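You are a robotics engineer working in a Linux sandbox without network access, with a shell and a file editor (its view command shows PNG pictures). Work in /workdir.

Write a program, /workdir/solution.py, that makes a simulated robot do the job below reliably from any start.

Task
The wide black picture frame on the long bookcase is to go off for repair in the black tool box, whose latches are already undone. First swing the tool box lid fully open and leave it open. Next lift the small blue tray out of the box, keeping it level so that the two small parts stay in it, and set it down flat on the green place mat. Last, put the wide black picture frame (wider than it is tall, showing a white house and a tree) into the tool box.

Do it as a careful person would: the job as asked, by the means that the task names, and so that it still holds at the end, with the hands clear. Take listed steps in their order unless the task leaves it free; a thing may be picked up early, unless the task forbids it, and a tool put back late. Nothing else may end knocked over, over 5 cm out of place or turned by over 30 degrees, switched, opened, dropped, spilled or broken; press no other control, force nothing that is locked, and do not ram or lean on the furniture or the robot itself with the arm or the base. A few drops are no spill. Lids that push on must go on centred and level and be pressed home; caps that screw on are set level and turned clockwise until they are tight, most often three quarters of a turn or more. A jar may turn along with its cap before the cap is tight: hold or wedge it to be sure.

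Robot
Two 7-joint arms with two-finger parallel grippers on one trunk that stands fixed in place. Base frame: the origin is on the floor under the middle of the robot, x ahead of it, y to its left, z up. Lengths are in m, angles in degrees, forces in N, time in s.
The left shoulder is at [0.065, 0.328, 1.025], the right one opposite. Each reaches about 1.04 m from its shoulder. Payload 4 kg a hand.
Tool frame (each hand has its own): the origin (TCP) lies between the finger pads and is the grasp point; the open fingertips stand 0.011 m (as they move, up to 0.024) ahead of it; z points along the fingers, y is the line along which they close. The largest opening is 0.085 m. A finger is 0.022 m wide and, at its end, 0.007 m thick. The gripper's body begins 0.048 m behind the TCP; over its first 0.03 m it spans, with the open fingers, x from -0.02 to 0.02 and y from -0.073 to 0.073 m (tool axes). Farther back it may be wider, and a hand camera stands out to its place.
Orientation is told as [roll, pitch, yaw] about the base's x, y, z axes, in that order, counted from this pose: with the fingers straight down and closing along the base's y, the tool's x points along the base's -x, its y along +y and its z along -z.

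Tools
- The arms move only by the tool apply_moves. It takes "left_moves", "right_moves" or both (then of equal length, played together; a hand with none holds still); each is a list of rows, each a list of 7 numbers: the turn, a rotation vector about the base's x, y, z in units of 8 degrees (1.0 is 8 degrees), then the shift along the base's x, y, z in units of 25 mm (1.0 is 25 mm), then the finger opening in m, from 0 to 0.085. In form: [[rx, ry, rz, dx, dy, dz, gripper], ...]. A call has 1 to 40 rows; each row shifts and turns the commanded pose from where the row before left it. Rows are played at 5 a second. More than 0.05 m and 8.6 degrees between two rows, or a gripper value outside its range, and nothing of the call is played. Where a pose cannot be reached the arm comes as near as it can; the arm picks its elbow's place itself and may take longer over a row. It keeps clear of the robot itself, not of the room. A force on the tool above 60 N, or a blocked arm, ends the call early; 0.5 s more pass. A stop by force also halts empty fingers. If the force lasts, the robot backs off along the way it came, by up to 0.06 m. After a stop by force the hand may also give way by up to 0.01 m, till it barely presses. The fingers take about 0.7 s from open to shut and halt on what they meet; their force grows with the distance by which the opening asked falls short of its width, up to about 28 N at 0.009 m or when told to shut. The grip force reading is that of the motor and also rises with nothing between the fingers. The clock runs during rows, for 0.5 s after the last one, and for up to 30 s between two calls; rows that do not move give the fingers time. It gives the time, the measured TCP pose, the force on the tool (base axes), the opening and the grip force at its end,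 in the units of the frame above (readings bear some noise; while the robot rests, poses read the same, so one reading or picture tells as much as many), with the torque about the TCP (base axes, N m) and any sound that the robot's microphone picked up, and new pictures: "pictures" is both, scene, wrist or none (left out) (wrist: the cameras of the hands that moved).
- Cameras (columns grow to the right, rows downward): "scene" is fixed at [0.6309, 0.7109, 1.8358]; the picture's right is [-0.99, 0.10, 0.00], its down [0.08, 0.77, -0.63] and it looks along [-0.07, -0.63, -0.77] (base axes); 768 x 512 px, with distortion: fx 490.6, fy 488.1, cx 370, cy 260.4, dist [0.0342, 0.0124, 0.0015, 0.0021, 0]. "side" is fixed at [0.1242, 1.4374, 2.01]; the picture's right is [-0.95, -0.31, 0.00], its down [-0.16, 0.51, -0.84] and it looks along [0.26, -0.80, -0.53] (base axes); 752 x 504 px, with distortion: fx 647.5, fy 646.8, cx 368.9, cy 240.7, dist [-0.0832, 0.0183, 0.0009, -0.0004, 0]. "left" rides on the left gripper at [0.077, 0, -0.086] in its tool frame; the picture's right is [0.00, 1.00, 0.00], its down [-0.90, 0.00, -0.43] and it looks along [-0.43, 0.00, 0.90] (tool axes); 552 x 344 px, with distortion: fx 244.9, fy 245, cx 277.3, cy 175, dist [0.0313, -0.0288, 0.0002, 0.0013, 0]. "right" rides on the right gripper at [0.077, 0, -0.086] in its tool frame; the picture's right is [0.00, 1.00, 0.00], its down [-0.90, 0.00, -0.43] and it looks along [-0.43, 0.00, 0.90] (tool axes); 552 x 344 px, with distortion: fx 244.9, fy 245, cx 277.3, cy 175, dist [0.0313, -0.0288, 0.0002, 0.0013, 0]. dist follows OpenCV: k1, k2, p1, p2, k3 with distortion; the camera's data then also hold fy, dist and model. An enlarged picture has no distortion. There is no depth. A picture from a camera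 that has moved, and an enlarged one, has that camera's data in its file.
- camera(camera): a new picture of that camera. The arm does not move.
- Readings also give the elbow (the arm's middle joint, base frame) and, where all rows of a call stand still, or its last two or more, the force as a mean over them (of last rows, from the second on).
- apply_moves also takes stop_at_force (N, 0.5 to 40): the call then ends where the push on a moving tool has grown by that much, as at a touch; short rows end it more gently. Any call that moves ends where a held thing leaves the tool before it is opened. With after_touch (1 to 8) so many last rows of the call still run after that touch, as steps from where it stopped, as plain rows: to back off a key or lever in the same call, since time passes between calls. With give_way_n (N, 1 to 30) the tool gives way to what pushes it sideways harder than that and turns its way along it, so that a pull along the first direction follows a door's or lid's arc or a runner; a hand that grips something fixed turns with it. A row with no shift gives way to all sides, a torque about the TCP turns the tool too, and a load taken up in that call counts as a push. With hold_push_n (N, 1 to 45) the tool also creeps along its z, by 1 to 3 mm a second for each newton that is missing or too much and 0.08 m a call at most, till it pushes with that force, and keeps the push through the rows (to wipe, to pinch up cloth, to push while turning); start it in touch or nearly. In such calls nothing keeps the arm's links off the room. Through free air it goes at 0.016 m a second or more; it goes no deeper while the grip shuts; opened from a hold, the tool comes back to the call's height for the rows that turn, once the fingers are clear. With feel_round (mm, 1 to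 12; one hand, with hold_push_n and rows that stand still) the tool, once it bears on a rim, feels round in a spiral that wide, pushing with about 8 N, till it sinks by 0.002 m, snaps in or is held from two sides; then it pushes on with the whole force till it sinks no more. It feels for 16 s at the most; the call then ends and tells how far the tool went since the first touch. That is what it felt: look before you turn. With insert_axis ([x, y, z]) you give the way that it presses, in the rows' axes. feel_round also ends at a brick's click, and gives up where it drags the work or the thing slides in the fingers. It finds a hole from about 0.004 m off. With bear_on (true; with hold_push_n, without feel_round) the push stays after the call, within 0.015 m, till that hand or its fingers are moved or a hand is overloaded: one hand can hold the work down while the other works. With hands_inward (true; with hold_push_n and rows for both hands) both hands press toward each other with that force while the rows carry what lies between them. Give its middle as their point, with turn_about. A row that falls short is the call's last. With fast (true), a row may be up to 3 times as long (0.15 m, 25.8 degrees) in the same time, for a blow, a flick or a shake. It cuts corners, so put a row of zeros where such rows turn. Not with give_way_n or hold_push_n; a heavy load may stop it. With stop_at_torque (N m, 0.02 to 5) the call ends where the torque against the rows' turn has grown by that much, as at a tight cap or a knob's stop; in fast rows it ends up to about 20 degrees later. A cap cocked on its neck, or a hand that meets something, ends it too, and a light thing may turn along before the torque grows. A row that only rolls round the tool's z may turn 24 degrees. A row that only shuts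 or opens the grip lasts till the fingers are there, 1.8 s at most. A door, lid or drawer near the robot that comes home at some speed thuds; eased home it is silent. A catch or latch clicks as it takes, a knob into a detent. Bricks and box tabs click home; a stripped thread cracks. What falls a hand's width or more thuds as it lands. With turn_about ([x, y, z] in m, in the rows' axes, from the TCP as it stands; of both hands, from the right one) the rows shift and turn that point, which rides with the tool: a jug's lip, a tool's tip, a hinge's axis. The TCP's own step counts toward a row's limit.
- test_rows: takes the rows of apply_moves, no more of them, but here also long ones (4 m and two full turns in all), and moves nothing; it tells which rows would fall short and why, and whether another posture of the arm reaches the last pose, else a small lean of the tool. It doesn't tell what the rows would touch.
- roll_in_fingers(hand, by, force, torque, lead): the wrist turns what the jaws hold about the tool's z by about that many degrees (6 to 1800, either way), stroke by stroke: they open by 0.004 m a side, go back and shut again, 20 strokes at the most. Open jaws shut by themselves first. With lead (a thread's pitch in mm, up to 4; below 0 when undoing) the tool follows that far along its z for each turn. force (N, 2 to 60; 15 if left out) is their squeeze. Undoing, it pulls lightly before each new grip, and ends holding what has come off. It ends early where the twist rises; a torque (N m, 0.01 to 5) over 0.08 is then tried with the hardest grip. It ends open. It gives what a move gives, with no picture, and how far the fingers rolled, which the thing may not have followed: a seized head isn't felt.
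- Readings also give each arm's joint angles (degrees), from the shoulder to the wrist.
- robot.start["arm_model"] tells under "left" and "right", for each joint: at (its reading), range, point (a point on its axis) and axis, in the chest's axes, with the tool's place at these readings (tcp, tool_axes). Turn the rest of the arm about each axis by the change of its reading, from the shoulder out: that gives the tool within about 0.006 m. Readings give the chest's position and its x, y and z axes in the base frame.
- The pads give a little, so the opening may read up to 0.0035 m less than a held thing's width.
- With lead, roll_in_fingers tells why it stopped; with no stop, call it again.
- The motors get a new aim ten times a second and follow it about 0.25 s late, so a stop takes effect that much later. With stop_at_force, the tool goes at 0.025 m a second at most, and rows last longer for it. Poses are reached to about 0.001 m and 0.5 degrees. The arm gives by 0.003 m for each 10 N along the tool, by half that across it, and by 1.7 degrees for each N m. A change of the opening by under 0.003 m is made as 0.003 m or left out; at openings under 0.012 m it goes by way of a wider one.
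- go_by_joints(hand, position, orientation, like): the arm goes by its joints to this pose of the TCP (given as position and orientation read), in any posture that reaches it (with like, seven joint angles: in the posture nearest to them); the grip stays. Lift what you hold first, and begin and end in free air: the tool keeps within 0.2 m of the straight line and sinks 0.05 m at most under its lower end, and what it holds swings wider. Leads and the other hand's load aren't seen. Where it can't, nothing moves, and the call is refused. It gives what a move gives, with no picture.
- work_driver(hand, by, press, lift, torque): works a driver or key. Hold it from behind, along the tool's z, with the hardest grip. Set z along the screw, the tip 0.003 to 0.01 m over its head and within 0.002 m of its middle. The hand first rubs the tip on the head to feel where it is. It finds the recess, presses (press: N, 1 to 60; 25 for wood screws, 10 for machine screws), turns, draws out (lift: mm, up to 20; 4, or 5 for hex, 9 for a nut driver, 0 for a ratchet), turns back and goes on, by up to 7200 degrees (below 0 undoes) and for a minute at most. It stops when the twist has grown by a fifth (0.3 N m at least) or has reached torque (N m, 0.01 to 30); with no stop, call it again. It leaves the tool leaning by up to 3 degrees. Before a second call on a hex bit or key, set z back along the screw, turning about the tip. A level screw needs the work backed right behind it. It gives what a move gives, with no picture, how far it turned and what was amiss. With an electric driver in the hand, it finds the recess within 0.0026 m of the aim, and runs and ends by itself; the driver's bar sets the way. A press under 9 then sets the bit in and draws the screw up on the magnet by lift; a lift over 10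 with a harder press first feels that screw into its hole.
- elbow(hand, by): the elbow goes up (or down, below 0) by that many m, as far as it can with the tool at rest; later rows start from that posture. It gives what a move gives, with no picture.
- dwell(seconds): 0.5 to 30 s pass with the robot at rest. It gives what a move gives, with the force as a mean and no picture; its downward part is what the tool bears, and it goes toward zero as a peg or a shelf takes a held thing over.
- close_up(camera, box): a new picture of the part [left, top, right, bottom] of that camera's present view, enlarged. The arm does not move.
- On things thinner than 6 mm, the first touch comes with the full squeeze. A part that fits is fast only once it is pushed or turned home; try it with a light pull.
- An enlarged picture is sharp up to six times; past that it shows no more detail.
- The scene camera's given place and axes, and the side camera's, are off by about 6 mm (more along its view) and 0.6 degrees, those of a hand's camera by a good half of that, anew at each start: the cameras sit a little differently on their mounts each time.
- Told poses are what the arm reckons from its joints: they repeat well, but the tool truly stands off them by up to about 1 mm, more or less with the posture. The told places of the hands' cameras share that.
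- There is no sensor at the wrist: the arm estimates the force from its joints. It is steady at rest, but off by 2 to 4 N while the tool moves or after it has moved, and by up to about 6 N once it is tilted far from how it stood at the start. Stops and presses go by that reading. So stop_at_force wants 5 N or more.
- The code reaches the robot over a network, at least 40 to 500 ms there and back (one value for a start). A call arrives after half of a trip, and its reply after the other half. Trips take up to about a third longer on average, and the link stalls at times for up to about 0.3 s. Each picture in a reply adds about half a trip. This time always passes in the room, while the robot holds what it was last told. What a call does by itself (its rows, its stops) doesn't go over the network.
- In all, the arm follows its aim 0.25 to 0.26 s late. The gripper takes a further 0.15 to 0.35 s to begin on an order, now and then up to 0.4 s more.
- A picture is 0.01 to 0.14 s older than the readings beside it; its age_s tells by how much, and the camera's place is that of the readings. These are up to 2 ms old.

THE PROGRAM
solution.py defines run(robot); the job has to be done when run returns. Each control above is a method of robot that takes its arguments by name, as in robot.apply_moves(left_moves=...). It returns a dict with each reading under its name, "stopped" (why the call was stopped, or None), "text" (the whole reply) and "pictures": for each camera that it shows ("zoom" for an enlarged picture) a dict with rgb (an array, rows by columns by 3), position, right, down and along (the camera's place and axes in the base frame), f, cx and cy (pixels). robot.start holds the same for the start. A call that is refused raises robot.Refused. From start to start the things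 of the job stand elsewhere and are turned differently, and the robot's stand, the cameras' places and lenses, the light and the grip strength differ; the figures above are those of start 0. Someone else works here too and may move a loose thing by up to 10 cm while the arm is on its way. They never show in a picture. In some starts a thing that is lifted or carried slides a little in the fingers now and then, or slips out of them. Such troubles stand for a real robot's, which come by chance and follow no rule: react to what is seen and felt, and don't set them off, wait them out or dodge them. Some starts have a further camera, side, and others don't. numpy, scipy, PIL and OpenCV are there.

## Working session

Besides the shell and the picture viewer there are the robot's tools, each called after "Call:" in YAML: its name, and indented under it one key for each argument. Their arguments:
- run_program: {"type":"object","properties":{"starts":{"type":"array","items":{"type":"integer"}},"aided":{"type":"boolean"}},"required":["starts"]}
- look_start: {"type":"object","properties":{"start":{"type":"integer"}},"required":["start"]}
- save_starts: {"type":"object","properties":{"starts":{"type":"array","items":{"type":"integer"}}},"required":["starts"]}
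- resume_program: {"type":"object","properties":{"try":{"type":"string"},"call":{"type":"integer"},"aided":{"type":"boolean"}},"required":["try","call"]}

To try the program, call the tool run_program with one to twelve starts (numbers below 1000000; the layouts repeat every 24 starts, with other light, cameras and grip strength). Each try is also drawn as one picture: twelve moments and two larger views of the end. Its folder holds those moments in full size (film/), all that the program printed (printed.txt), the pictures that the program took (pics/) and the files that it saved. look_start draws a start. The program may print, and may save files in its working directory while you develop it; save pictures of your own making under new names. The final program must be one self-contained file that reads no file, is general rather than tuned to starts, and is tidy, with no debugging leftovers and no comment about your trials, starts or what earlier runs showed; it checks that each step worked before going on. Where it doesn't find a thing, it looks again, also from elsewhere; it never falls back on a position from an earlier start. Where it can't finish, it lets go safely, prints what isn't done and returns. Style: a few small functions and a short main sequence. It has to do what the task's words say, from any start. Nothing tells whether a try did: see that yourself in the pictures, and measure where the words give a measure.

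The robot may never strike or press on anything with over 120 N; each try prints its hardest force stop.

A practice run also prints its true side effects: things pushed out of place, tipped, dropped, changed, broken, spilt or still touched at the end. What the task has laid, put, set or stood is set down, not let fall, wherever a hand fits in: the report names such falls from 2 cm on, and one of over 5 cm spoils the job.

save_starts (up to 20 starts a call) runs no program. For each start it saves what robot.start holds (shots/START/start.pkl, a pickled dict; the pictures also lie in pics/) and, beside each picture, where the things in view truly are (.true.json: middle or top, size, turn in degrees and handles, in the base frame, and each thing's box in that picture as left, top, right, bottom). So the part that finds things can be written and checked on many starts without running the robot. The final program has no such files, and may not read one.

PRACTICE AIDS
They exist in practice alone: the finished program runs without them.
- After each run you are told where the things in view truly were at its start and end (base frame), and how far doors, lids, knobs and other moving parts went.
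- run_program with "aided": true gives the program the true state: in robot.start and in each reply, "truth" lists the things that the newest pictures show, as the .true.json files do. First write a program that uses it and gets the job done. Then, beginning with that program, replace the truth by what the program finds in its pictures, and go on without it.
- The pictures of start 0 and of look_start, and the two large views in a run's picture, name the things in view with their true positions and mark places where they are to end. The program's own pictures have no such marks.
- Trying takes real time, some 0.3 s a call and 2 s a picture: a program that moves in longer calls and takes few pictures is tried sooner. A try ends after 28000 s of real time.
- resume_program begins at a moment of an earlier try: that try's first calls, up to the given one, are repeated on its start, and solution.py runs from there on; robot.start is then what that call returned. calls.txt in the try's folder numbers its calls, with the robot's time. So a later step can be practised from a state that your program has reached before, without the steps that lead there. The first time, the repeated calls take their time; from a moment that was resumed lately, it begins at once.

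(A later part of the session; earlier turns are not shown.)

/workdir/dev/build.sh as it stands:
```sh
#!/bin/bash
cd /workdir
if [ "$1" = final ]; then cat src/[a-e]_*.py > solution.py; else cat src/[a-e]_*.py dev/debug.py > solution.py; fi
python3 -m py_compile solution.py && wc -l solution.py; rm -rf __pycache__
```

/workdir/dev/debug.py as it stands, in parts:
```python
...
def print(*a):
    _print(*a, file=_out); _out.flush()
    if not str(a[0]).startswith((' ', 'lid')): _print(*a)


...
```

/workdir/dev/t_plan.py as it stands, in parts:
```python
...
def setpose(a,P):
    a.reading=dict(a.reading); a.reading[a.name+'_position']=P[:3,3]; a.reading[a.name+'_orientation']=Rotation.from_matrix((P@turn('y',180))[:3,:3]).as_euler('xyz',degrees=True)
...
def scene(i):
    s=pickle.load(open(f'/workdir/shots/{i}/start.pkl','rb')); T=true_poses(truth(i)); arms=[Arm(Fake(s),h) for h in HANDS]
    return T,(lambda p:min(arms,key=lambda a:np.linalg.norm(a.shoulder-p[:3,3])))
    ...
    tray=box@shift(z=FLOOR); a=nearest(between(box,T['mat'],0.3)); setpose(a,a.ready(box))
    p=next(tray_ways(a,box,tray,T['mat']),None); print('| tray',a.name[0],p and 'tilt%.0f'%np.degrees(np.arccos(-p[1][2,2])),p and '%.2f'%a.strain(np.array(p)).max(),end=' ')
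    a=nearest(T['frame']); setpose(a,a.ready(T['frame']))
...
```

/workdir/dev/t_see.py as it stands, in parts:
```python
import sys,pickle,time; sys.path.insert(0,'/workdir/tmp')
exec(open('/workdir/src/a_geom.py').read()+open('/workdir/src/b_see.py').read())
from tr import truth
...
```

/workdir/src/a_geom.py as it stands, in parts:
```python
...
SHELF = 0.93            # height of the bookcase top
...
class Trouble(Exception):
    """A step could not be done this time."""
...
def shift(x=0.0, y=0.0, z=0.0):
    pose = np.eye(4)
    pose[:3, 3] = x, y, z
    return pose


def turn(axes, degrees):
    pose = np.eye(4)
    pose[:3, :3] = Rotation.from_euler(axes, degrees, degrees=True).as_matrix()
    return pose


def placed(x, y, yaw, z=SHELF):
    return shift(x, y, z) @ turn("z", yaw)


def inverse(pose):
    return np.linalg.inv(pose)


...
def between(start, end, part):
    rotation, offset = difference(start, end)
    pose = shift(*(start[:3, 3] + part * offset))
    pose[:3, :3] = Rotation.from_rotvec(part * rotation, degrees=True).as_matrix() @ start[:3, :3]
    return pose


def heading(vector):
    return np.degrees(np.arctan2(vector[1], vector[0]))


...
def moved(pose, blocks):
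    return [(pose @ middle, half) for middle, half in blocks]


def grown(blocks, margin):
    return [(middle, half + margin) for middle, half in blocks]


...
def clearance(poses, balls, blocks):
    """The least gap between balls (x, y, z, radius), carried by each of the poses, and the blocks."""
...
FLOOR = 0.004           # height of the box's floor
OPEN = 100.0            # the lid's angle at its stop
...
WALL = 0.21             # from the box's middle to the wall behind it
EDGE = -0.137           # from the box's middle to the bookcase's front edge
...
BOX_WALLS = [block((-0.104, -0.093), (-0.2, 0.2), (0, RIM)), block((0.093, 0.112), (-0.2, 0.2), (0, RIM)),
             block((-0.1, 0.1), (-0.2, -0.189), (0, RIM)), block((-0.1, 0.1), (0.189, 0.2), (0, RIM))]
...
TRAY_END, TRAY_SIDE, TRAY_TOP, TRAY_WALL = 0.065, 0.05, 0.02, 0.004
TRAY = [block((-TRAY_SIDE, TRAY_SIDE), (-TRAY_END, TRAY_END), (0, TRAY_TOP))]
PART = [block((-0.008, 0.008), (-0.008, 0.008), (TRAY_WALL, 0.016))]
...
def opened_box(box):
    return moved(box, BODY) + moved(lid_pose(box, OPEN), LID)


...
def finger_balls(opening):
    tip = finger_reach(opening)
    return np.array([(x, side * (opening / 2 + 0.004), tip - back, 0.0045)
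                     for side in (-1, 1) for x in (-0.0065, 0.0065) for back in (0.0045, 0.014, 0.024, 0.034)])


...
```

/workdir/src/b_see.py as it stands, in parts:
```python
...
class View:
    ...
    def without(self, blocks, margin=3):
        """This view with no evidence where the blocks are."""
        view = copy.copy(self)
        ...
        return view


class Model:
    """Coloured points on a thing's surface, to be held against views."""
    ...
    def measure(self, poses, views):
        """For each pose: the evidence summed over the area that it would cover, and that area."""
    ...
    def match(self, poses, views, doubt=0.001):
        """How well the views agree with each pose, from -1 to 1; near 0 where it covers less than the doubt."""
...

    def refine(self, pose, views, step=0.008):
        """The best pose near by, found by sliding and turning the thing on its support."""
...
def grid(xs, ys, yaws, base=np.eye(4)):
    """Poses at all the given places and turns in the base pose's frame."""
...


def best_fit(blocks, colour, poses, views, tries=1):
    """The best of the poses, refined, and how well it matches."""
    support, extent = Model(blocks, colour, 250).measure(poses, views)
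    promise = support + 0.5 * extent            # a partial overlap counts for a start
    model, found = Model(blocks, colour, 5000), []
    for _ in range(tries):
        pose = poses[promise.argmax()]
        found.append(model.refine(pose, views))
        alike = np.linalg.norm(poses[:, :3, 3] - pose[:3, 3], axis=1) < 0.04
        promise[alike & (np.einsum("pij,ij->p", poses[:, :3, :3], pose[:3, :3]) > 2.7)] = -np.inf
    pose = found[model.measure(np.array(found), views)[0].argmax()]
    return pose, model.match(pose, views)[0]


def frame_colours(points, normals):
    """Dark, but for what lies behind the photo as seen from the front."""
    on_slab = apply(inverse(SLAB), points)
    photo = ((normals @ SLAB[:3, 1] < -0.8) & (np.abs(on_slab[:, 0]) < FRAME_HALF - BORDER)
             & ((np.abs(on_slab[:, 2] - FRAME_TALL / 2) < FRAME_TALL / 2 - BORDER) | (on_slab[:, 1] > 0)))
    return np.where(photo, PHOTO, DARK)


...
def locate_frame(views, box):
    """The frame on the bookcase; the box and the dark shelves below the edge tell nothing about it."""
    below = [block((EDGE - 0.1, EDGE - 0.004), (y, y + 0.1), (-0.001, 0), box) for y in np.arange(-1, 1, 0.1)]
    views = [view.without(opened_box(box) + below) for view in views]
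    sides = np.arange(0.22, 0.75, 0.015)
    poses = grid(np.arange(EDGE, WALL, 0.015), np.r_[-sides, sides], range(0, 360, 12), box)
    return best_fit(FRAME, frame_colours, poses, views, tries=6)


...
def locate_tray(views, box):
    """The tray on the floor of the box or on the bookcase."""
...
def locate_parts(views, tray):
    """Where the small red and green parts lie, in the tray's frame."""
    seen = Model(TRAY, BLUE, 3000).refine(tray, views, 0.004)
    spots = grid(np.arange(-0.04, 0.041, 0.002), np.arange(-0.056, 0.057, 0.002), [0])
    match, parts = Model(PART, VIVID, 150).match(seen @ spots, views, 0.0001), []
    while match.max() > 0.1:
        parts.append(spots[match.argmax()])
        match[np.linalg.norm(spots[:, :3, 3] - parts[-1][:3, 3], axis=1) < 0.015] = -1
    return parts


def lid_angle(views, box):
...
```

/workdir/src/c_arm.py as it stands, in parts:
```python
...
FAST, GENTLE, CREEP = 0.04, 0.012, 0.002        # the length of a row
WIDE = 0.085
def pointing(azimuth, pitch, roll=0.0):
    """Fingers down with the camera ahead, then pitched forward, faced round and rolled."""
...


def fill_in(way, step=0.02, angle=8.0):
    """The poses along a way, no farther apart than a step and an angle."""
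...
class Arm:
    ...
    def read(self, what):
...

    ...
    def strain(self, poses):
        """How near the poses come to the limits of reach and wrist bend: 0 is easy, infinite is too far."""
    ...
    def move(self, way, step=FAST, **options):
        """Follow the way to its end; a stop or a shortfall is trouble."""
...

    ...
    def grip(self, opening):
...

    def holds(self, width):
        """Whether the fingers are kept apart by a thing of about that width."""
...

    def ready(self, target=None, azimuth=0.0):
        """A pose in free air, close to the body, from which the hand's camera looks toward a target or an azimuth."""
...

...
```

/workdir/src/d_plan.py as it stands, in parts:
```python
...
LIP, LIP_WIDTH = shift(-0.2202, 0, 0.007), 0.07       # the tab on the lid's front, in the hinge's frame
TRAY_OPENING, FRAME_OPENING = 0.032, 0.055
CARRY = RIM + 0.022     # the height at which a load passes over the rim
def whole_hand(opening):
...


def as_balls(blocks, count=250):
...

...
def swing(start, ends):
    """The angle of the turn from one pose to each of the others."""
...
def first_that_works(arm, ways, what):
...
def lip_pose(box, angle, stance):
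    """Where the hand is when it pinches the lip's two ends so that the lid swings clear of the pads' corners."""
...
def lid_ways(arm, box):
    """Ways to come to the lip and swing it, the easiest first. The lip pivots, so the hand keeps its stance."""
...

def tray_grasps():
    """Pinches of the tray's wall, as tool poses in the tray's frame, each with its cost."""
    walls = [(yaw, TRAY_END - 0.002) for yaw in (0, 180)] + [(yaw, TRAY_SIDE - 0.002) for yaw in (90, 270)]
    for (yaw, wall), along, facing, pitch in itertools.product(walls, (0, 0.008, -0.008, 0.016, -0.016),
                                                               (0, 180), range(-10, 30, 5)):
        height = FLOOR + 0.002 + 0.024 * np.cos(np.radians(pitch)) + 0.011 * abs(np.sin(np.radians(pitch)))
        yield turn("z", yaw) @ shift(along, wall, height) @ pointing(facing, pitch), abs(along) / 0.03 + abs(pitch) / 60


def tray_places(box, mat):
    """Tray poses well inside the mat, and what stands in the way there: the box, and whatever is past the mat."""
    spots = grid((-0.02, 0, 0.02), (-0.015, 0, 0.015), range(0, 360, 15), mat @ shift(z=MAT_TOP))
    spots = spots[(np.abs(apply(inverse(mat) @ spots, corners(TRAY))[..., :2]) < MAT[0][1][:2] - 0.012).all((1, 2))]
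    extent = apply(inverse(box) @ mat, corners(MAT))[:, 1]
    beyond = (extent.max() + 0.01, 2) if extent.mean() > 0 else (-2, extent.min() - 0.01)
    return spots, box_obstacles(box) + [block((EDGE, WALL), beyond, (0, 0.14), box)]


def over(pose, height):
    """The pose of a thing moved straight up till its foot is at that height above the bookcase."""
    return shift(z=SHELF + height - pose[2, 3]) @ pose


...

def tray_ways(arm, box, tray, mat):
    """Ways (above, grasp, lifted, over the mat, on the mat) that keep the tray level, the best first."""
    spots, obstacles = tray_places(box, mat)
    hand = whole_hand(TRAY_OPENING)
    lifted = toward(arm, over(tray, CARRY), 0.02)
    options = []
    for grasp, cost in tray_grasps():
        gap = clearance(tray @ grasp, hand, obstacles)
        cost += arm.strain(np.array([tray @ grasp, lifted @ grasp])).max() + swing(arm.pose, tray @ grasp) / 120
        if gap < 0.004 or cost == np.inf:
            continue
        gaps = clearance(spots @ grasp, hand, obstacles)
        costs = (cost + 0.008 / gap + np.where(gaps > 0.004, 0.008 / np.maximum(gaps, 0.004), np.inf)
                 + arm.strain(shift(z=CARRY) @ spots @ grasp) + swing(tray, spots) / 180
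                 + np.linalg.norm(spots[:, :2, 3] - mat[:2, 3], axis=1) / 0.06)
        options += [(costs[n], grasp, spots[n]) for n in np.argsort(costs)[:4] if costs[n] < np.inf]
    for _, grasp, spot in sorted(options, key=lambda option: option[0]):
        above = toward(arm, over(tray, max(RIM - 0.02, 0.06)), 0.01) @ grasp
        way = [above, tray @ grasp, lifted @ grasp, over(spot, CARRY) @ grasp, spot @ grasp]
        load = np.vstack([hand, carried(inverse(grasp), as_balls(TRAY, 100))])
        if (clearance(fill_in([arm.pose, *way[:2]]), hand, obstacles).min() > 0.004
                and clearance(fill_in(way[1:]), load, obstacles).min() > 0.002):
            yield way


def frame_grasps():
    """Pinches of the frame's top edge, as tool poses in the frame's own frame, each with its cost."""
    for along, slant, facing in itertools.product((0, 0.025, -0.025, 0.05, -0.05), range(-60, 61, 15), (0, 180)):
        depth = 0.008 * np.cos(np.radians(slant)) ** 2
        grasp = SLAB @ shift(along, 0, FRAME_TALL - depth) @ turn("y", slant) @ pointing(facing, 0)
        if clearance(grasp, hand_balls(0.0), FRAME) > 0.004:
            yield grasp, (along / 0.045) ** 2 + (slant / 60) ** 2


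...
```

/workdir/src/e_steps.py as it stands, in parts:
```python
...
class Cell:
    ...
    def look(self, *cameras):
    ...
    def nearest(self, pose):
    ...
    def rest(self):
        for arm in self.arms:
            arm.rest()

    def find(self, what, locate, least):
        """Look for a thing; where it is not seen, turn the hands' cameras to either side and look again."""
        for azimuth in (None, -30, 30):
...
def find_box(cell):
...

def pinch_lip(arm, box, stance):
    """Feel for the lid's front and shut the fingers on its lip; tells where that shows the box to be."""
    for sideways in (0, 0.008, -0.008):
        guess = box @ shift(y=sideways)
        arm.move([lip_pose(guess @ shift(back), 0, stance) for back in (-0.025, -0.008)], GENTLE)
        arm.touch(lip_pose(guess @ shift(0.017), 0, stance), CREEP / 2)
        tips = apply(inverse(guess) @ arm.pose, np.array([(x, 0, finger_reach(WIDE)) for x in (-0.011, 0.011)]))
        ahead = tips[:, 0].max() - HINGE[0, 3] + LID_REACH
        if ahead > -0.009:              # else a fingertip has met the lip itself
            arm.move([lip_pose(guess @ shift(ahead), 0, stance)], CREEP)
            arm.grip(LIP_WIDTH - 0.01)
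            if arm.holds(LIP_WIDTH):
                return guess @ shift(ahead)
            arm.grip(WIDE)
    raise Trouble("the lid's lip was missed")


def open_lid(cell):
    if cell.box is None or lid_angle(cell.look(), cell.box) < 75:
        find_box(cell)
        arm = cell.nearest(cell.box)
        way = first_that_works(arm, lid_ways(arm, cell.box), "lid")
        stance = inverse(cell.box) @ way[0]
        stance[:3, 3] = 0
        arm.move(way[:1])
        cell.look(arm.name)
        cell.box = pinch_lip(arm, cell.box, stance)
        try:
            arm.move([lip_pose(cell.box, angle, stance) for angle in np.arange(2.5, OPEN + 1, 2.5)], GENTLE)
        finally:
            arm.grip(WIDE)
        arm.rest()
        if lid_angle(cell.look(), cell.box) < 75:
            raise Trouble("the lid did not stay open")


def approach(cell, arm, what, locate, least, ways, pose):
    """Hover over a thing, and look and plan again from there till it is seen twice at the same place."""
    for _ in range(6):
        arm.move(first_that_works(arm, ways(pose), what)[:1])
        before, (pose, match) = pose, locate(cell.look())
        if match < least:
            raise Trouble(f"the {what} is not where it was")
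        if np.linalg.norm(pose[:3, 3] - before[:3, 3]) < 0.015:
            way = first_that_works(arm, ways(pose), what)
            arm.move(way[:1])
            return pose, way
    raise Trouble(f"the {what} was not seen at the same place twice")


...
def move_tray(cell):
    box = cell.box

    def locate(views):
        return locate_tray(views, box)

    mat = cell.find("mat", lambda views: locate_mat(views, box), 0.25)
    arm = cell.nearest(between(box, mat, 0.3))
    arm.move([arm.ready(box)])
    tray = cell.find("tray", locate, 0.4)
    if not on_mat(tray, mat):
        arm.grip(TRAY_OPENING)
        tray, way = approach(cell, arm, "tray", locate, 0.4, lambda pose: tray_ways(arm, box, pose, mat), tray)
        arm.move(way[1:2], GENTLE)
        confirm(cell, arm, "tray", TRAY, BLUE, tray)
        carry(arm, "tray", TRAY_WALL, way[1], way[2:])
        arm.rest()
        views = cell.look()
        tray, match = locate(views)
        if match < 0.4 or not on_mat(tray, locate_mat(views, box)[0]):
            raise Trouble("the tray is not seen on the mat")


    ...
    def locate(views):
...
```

```bash
cd /workdir && python3 - <<'E'
def sub(p,a,b):
    s=open(p).read(); assert a in s,(p,a); open(p,'w').write(s.replace(a,b))
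def cut(p,a,b,new):
    s=open(p).read(); i=s.index(a); j=s.index(b,i); open(p,'w').write(s[:i]+new+s[j:])
sub('src/b_see.py','    while match.max() > 0.1:','    while match.max() > 0.25 and len(parts) < 2:')
cut('src/b_see.py','def best_fit','def frame_colours','''def best_fit(blocks, colour, poses, views, tries=1):
    """The best of the poses, refined, and how well it matches."""
    support, extent = Model(blocks, colour, 250).measure(poses, views)
    promise = support + 0.5 * extent            # a partial overlap counts for a start
    model, found = Model(blocks, colour, 5000), []
    for _ in range(tries):
        rough = poses[promise.argmax()]
        pose = model.refine(rough, views)
        found.append(pose if np.linalg.norm(poses[:, :3, 3] - pose[:3, 3], axis=1).min() < 0.02 else rough)
        alike = np.linalg.norm(poses[:, :3, 3] - rough[:3, 3], axis=1) < 0.04
        promise[alike & (np.einsum("pij,ij->p", poses[:, :3, :3], rough[:3, :3]) > 2.7)] = -np.inf
    pose = found[model.measure(np.array(found), views)[0].argmax()]
    return pose, model.match(pose, views, 0.01)[0]


''')
sub('src/b_see.py','''    views = [view.without(opened_box(box) + below) for view in views]
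    sides = np.arange(0.22, 0.75, 0.015)
    poses = grid(np.arange(EDGE, WALL, 0.015), np.r_[-sides, sides], range(0, 360, 12), box)
''','''    views = [view.without(grown(opened_box(box), 0.008) + below) for view in views]
    sides = np.arange(0.23, 0.75, 0.015)
    poses = grid(np.arange(EDGE + 0.015, WALL - 0.02, 0.015), np.r_[-sides, sides], range(0, 360, 12), box)
''')
cut('src/e_steps.py','def pinch_lip','def approach','''def pinch_lip(arm, box, stance):
    """Edge forward, trying the fingers at each step, till they find the lip; tells where that shows the box to be."""
    for ahead in np.arange(-0.015, 0.01, 0.004):
        arm.move([lip_pose(box @ shift(ahead), 0, stance)], GENTLE)
        arm.grip(LIP_WIDTH - 0.01)
        found = arm.holds(LIP_WIDTH)
        arm.grip(WIDE)
        if found:
            box = box @ shift(ahead + 0.0075)
            arm.move([lip_pose(box, 0, stance)], CREEP)
            arm.grip(LIP_WIDTH - 0.01)
            return box
    raise Trouble("the lid's lip was missed")


def open_lid(cell):
    if cell.box is None or lid_angle(cell.look(), cell.box) < 75:
        find_box(cell)
        arm = cell.nearest(cell.box)
        way = first_that_works(arm, lid_ways(arm, cell.box), "lid")
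        stance = inverse(cell.box) @ way[0]
        stance[:3, 3] = 0
        arm.move(way[:1])
        cell.box = pinch_lip(arm, cell.box, stance)
        try:
            arm.move([lip_pose(cell.box, angle, stance) for angle in np.arange(2.5, OPEN + 1, 2.5)], GENTLE)
        finally:
            arm.grip(WIDE)
        arm.rest()
        if lid_angle(cell.look(), cell.box) < 75:
            raise Trouble("the lid did not stay open")


''')
sub('src/e_steps.py','''        tray, way = approach(cell, arm, "tray", locate, 0.4, lambda pose: tray_ways(arm, box, pose, mat), tray)
''','''        tray, way = approach(cell, arm, "tray", locate, 0.4, ways, tray)
''')
sub('src/e_steps.py','''        return locate_tray(views, box)

''','''        return locate_tray(views, box)

    def ways(pose):
        return tray_ways(arm, box, pose, locate_parts(cell.look(arm.name), pose), mat)

''')
sub('src/e_steps.py','''    arm.rest()
    if locate(cell.look())[1] > 0.15:
        raise Trouble("the frame is still on the bookcase")
''','''    arm.rest()
    locate(cell.look())
''')
cut('src/d_plan.py','def tray_grasps','def tray_places','''def tray_grasps(parts):
    """Pinches of the tray's wall clear of the parts, as tool poses in the tray's frame, each with its cost."""
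    walls = [(yaw, TRAY_END - 0.002) for yaw in (0, 180)] + [(yaw, TRAY_SIDE - 0.002) for yaw in (90, 270)]
    fingers = np.vstack([finger_balls(TRAY_OPENING), finger_balls(TRAY_OPENING / 3)])
    parts = [one for part in parts for one in moved(part, PART)]
    for (yaw, wall), along, facing, pitch in itertools.product(walls, np.arange(-0.03, 0.031, 0.01),
                                                               (0, 180), range(-10, 30, 5)):
        height = FLOOR + 0.002 + 0.024 * np.cos(np.radians(pitch)) + 0.011 * abs(np.sin(np.radians(pitch)))
        grasp = turn("z", yaw) @ shift(along, wall, height) @ pointing(facing, pitch)
        if clearance(grasp, fingers, parts) > 0.004:
            yield grasp, abs(along) / 0.03 + abs(pitch) / 60


''')
sub('src/d_plan.py','def tray_ways(arm, box, tray, mat):','def tray_ways(arm, box, tray, parts, mat):')
sub('src/d_plan.py','for grasp, cost in tray_grasps():','for grasp, cost in tray_grasps(parts):')
sub('dev/t_plan.py',"tray_ways(a,box,tray,T['mat'])","tray_ways(a,box,tray,[shift(y=0.02),shift(y=-0.02)],T['mat'])")
E
cat > tmp/i4.py <<'E'
import sys; sys.path.insert(0,'/workdir/dev')
from t_plan import *
rng=np.random.default_rng(0); bad=0; n=0; t=time.time()
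while n<60:
    i=int(rng.choice([0,3,5,8,9,10,20])); T,nearest=scene(i); box=T['box']
    tray=box@placed(rng.uniform(-.04,.04),rng.uniform(-.12,.12),rng.normal(0,20),FLOOR)
    if clearance(tray,as_balls(TRAY),moved(box,BOX_WALLS))<0: continue
    n+=1
    parts=[shift(rng.uniform(-.036,.036),rng.uniform(-.055,.055)) for _ in range(2)]
    a=nearest(between(box,T['mat'],0.3)); setpose(a,a.ready(box))
    p=next(tray_ways(a,box,tray,parts,T['mat']),None)
    if p is None:
        bad+=1; r=inverse(box)@tray; print(i,r[:2,3]*1000,round(heading(r[:2,0])),[q[:2,3]*1000 for q in parts],'noparts',next(tray_ways(a,box,tray,[],T['mat']),None) is not None)
print(bad,n,time.time()-t)
E
python3 tmp/i4.py
```

```text
10 [ -18.4 -110.2] 2 [array([22.6, 45.4]), array([ 7.7, 25.2])] noparts True
9 [-16.1  41.3] 32 [array([ 31.8, -14.8]), array([-28.4,  14.2])] noparts False
3 [-6.  28.9] -26 [array([32.3, -4.4]), array([18.6, -0.3])] noparts False
8 [ 2.3 68.6] -8 [array([16.9, 23.2]), array([ 31.1, -42.4])] noparts True
3 [-21.4  72.5] 20 [array([-16.8,   4.3]), array([-4.1, 47.4])] noparts False
8 [  17.5 -116.2] -2 [array([ 0.9, 47.2]), array([-31.2,  37.5])] noparts True
5 [-33.7  36.6] 2 [array([14.6, 48.8]), array([-26.9,  40.1])] noparts False
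5 [ -9.5 -16.9] -48 [array([34.3, 30.3]), array([-13.8, -25.3])] noparts False
0 [-14.4 -75. ] 12 [array([-22. ,   8.5]), array([ 7.4, 50.9])] noparts False
0 [-0.  58.6] -10 [array([ -8.1, -48.1]), array([ 16.3, -45.3])] noparts True
0 [-8.4 89.6] -16 [array([29.7, 29.3]), array([ 29.9, -41. ])] noparts True
9 [-34.4  88.5] -2 [array([ -0.2, -37. ]), array([ 12.5, -20. ])] noparts False
5 [-31.  -22.3] 0 [array([17.6, 38.7]), array([-26. ,  22.4])] noparts False
5 [ 16.1 -49.5] -4 [array([  5.1, -44.7]), array([ -7.8, -46.9])] noparts False
8 [ -5.7 -18.3] -23 [array([-27.2,  47.7]), array([13.3, 35.6])] noparts False
5 [  4.5 -66.6] 13 [array([-35.1,  23.4]), array([15.6, 16.1])] noparts False
9 [ -8.5 118.1] 6 [array([-25.1,   9.9]), array([ 14.1, -40. ])] noparts False
5 [-20.9  77.2] -18 [array([ -1.7, -26.8]), array([-30.8, -53. ])] noparts False
3 [-14.2 117.8] 7 [array([ 23.8, -36. ]), array([ 6.2, 50.4])] noparts False
9 [-17.1 -65. ] -19 [array([ 14.1, -33.5]), array([34. , 18.8])] noparts False
8 [-19.3 -82.5] 15 [array([24.8, 19.6]), array([-9.4,  8.3])] noparts False
3 [ -22.6 -102. ] -21 [array([-22.2, -47.6]), array([19.7, 35.3])] noparts False
5 [  7.4 -38.3] 9 [array([ 3.3, 12.4]), array([  8. , -12.9])] noparts False
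5 [-19.2 -83.4] -15 [array([-4.9,  1.3]), array([-22. ,  30.8])] noparts False
24 60 57.12842059135437
```

```bash
cd /workdir && python3 - <<'E'
def sub(p,a,b):
    s=open(p).read(); assert a in s,(p,a); open(p,'w').write(s.replace(a,b))
def cut(p,a,b,new):
    s=open(p).read(); i=s.index(a); j=s.index(b,i); open(p,'w').write(s[:i]+new+s[j:])
cut('src/d_plan.py','def over(','def frame_grasps','''def over(poses, height):
    """The poses of a thing moved straight up till its foot is at that height above the bookcase."""
    poses = poses.copy()
    poses[..., 2, 3] = SHELF + height
    return poses


def toward(arm, poses, distance):
    """The poses moved level toward the arm's shoulder."""
    poses = poses.copy()
    direction = arm.shoulder[:2] - poses[..., :2, 3]
    poses[..., :2, 3] += distance * direction / np.linalg.norm(direction, axis=-1, keepdims=True)
    return poses


def narrowness(poses, balls, obstacles, least):
    """The cost of coming near the obstacles; it is infinite where the gap is less than the least."""
    gaps = clearance(poses, balls, obstacles)
    return np.where(gaps > least, 0.008 / np.maximum(gaps, least), np.inf)


def distance(start, ends):
    return np.linalg.norm(ends[..., :3, 3] - start[:3, 3], axis=-1)


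def tray_ways(arm, box, tray, parts, mat):
    """Ways (hover, astride, raised, lifted, over the mat, on the mat) that keep the tray level, the best first.

    Close to a wall of the box the hand comes astride at a slant, and it rights itself as it draws the tray clear.
    """
    spots, obstacles = tray_places(box, mat)
    hand, load = whole_hand(TRAY_OPENING), as_balls(TRAY, 100)
    exits = grid((0, -0.025, 0.025), np.arange(-0.12, 0.121, 0.04), (0, -20, 20), over(tray, FLOOR + 0.01))
    exits = exits[clearance(exits, load, obstacles) > 0.004]
    lifted = toward(arm, over(exits, CARRY), 0.02)
    slants = np.array([0, 7, -7, 14, -14])
    options = []
    for grasp, cost in tray_grasps(parts):
        picks = np.array([tray @ shift(z=abs(slant) / 5000) @ grasp @ turn("x", slant) for slant in slants])
        pick_costs = narrowness(picks, hand, obstacles, 0.004) + arm.strain(picks) + abs(slants) / 5
        if pick_costs.min() == np.inf:
            continue
        exit_costs = (narrowness(exits @ grasp, hand, obstacles, 0.004) + arm.strain(lifted @ grasp)
                      + distance(tray, exits) / 0.05 + swing(tray, exits) / 40)
        costs = (cost + pick_costs.min() + exit_costs.min() + swing(arm.pose, tray @ grasp) / 120
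                 + narrowness(spots @ grasp, hand, obstacles, 0.004) + arm.strain(over(spots, CARRY) @ grasp)
                 + swing(tray, spots) / 180 + distance(mat, spots) / 0.06)
        pick, out = picks[pick_costs.argmin()], exit_costs.argmin()
        options += [(costs[n], grasp, pick, np.array([exits[out], lifted[out], over(spots[n], CARRY), spots[n]]))
                    for n in np.argsort(costs)[:4] if costs[n] < np.inf]
    for _, grasp, pick, stations in sorted(options, key=lambda option: option[0]):
        way = fill_in([pick, *stations @ grasp])
        if min(clearance(way, hand, obstacles).min(), clearance(fill_in(stations), load, obstacles).min()) > 0.002:
            for hover in (toward(arm, shift(z=0.1) @ pick, 0.01), pick @ shift(z=-0.11)):
                if clearance(fill_in([arm.pose, hover, pick]), hand, obstacles).min() > 0.004:
                    yield [hover, pick, *stations @ grasp]


''')
sub('src/d_plan.py','''        gaps = clearance(spots @ grasp, hand, obstacles)
        place_costs = (np.where(gaps > 0.008, 0.008 / np.maximum(gaps, 0.008), np.inf) + 0.015 / room
                       + arm.strain(shift(z=CARRY) @ spots @ grasp))
''','''        place_costs = (narrowness(spots @ grasp, hand, obstacles, 0.008) + 0.015 / room
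                       + arm.strain(over(spots, CARRY) @ grasp))
''')
sub('src/d_plan.py','(0, 180), range(-10, 30, 5)):','(0, 180), range(-10, 36, 5)):')
E
sed -i 's/for slant in slants\])/for slant in slants])/' src/d_plan.py; python3 tmp/i4.py; python3 dev/t_plan.py 0 3 5 8 9 10 20 | cut -c1-60
```

```text
5 [-33.7  36.6] 2 [array([14.6, 48.8]), array([-26.9,  40.1])] noparts True
9 [-34.4  88.5] -2 [array([ -0.2, -37. ]), array([ 12.5, -20. ])] noparts False
8 [-19.3 -82.5] 15 [array([24.8, 19.6]), array([-9.4,  8.3])] noparts True
3 60 64.81774020195007
0 lid l tilt90 | tray l tilt15 0.43 | frame [ -5.3 -38.4] 37
3 lid l tilt90 | tray l tilt10 0.16 | frame [ -2.2 -29.3] 14
5 lid l tilt90 | tray l tilt20 0.23 | frame [ -0.1 -38.3] -1
8 lid l tilt90 | tray l tilt30 0.11 | frame [  1.6 -31.3] 13
9 lid l tilt90 | tray l tilt10 0.09 | frame [ 10.8 -44.9] 94
10 lid l tilt90 | tray l tilt15 0.32 | frame [ -2.  -36.2] -
20 lid r tilt52 | tray r tilt10 0.66 | frame [  4.6 -46.2] -
```

```bash
cd /workdir && sed -i 's/def distance(start, ends)/def apart(start, ends)/; s/distance(tray, exits)/apart(tray, exits)/; s/distance(mat, spots)/apart(mat, spots)/' src/d_plan.py && dev/build.sh
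```

```text
975 solution.py
```

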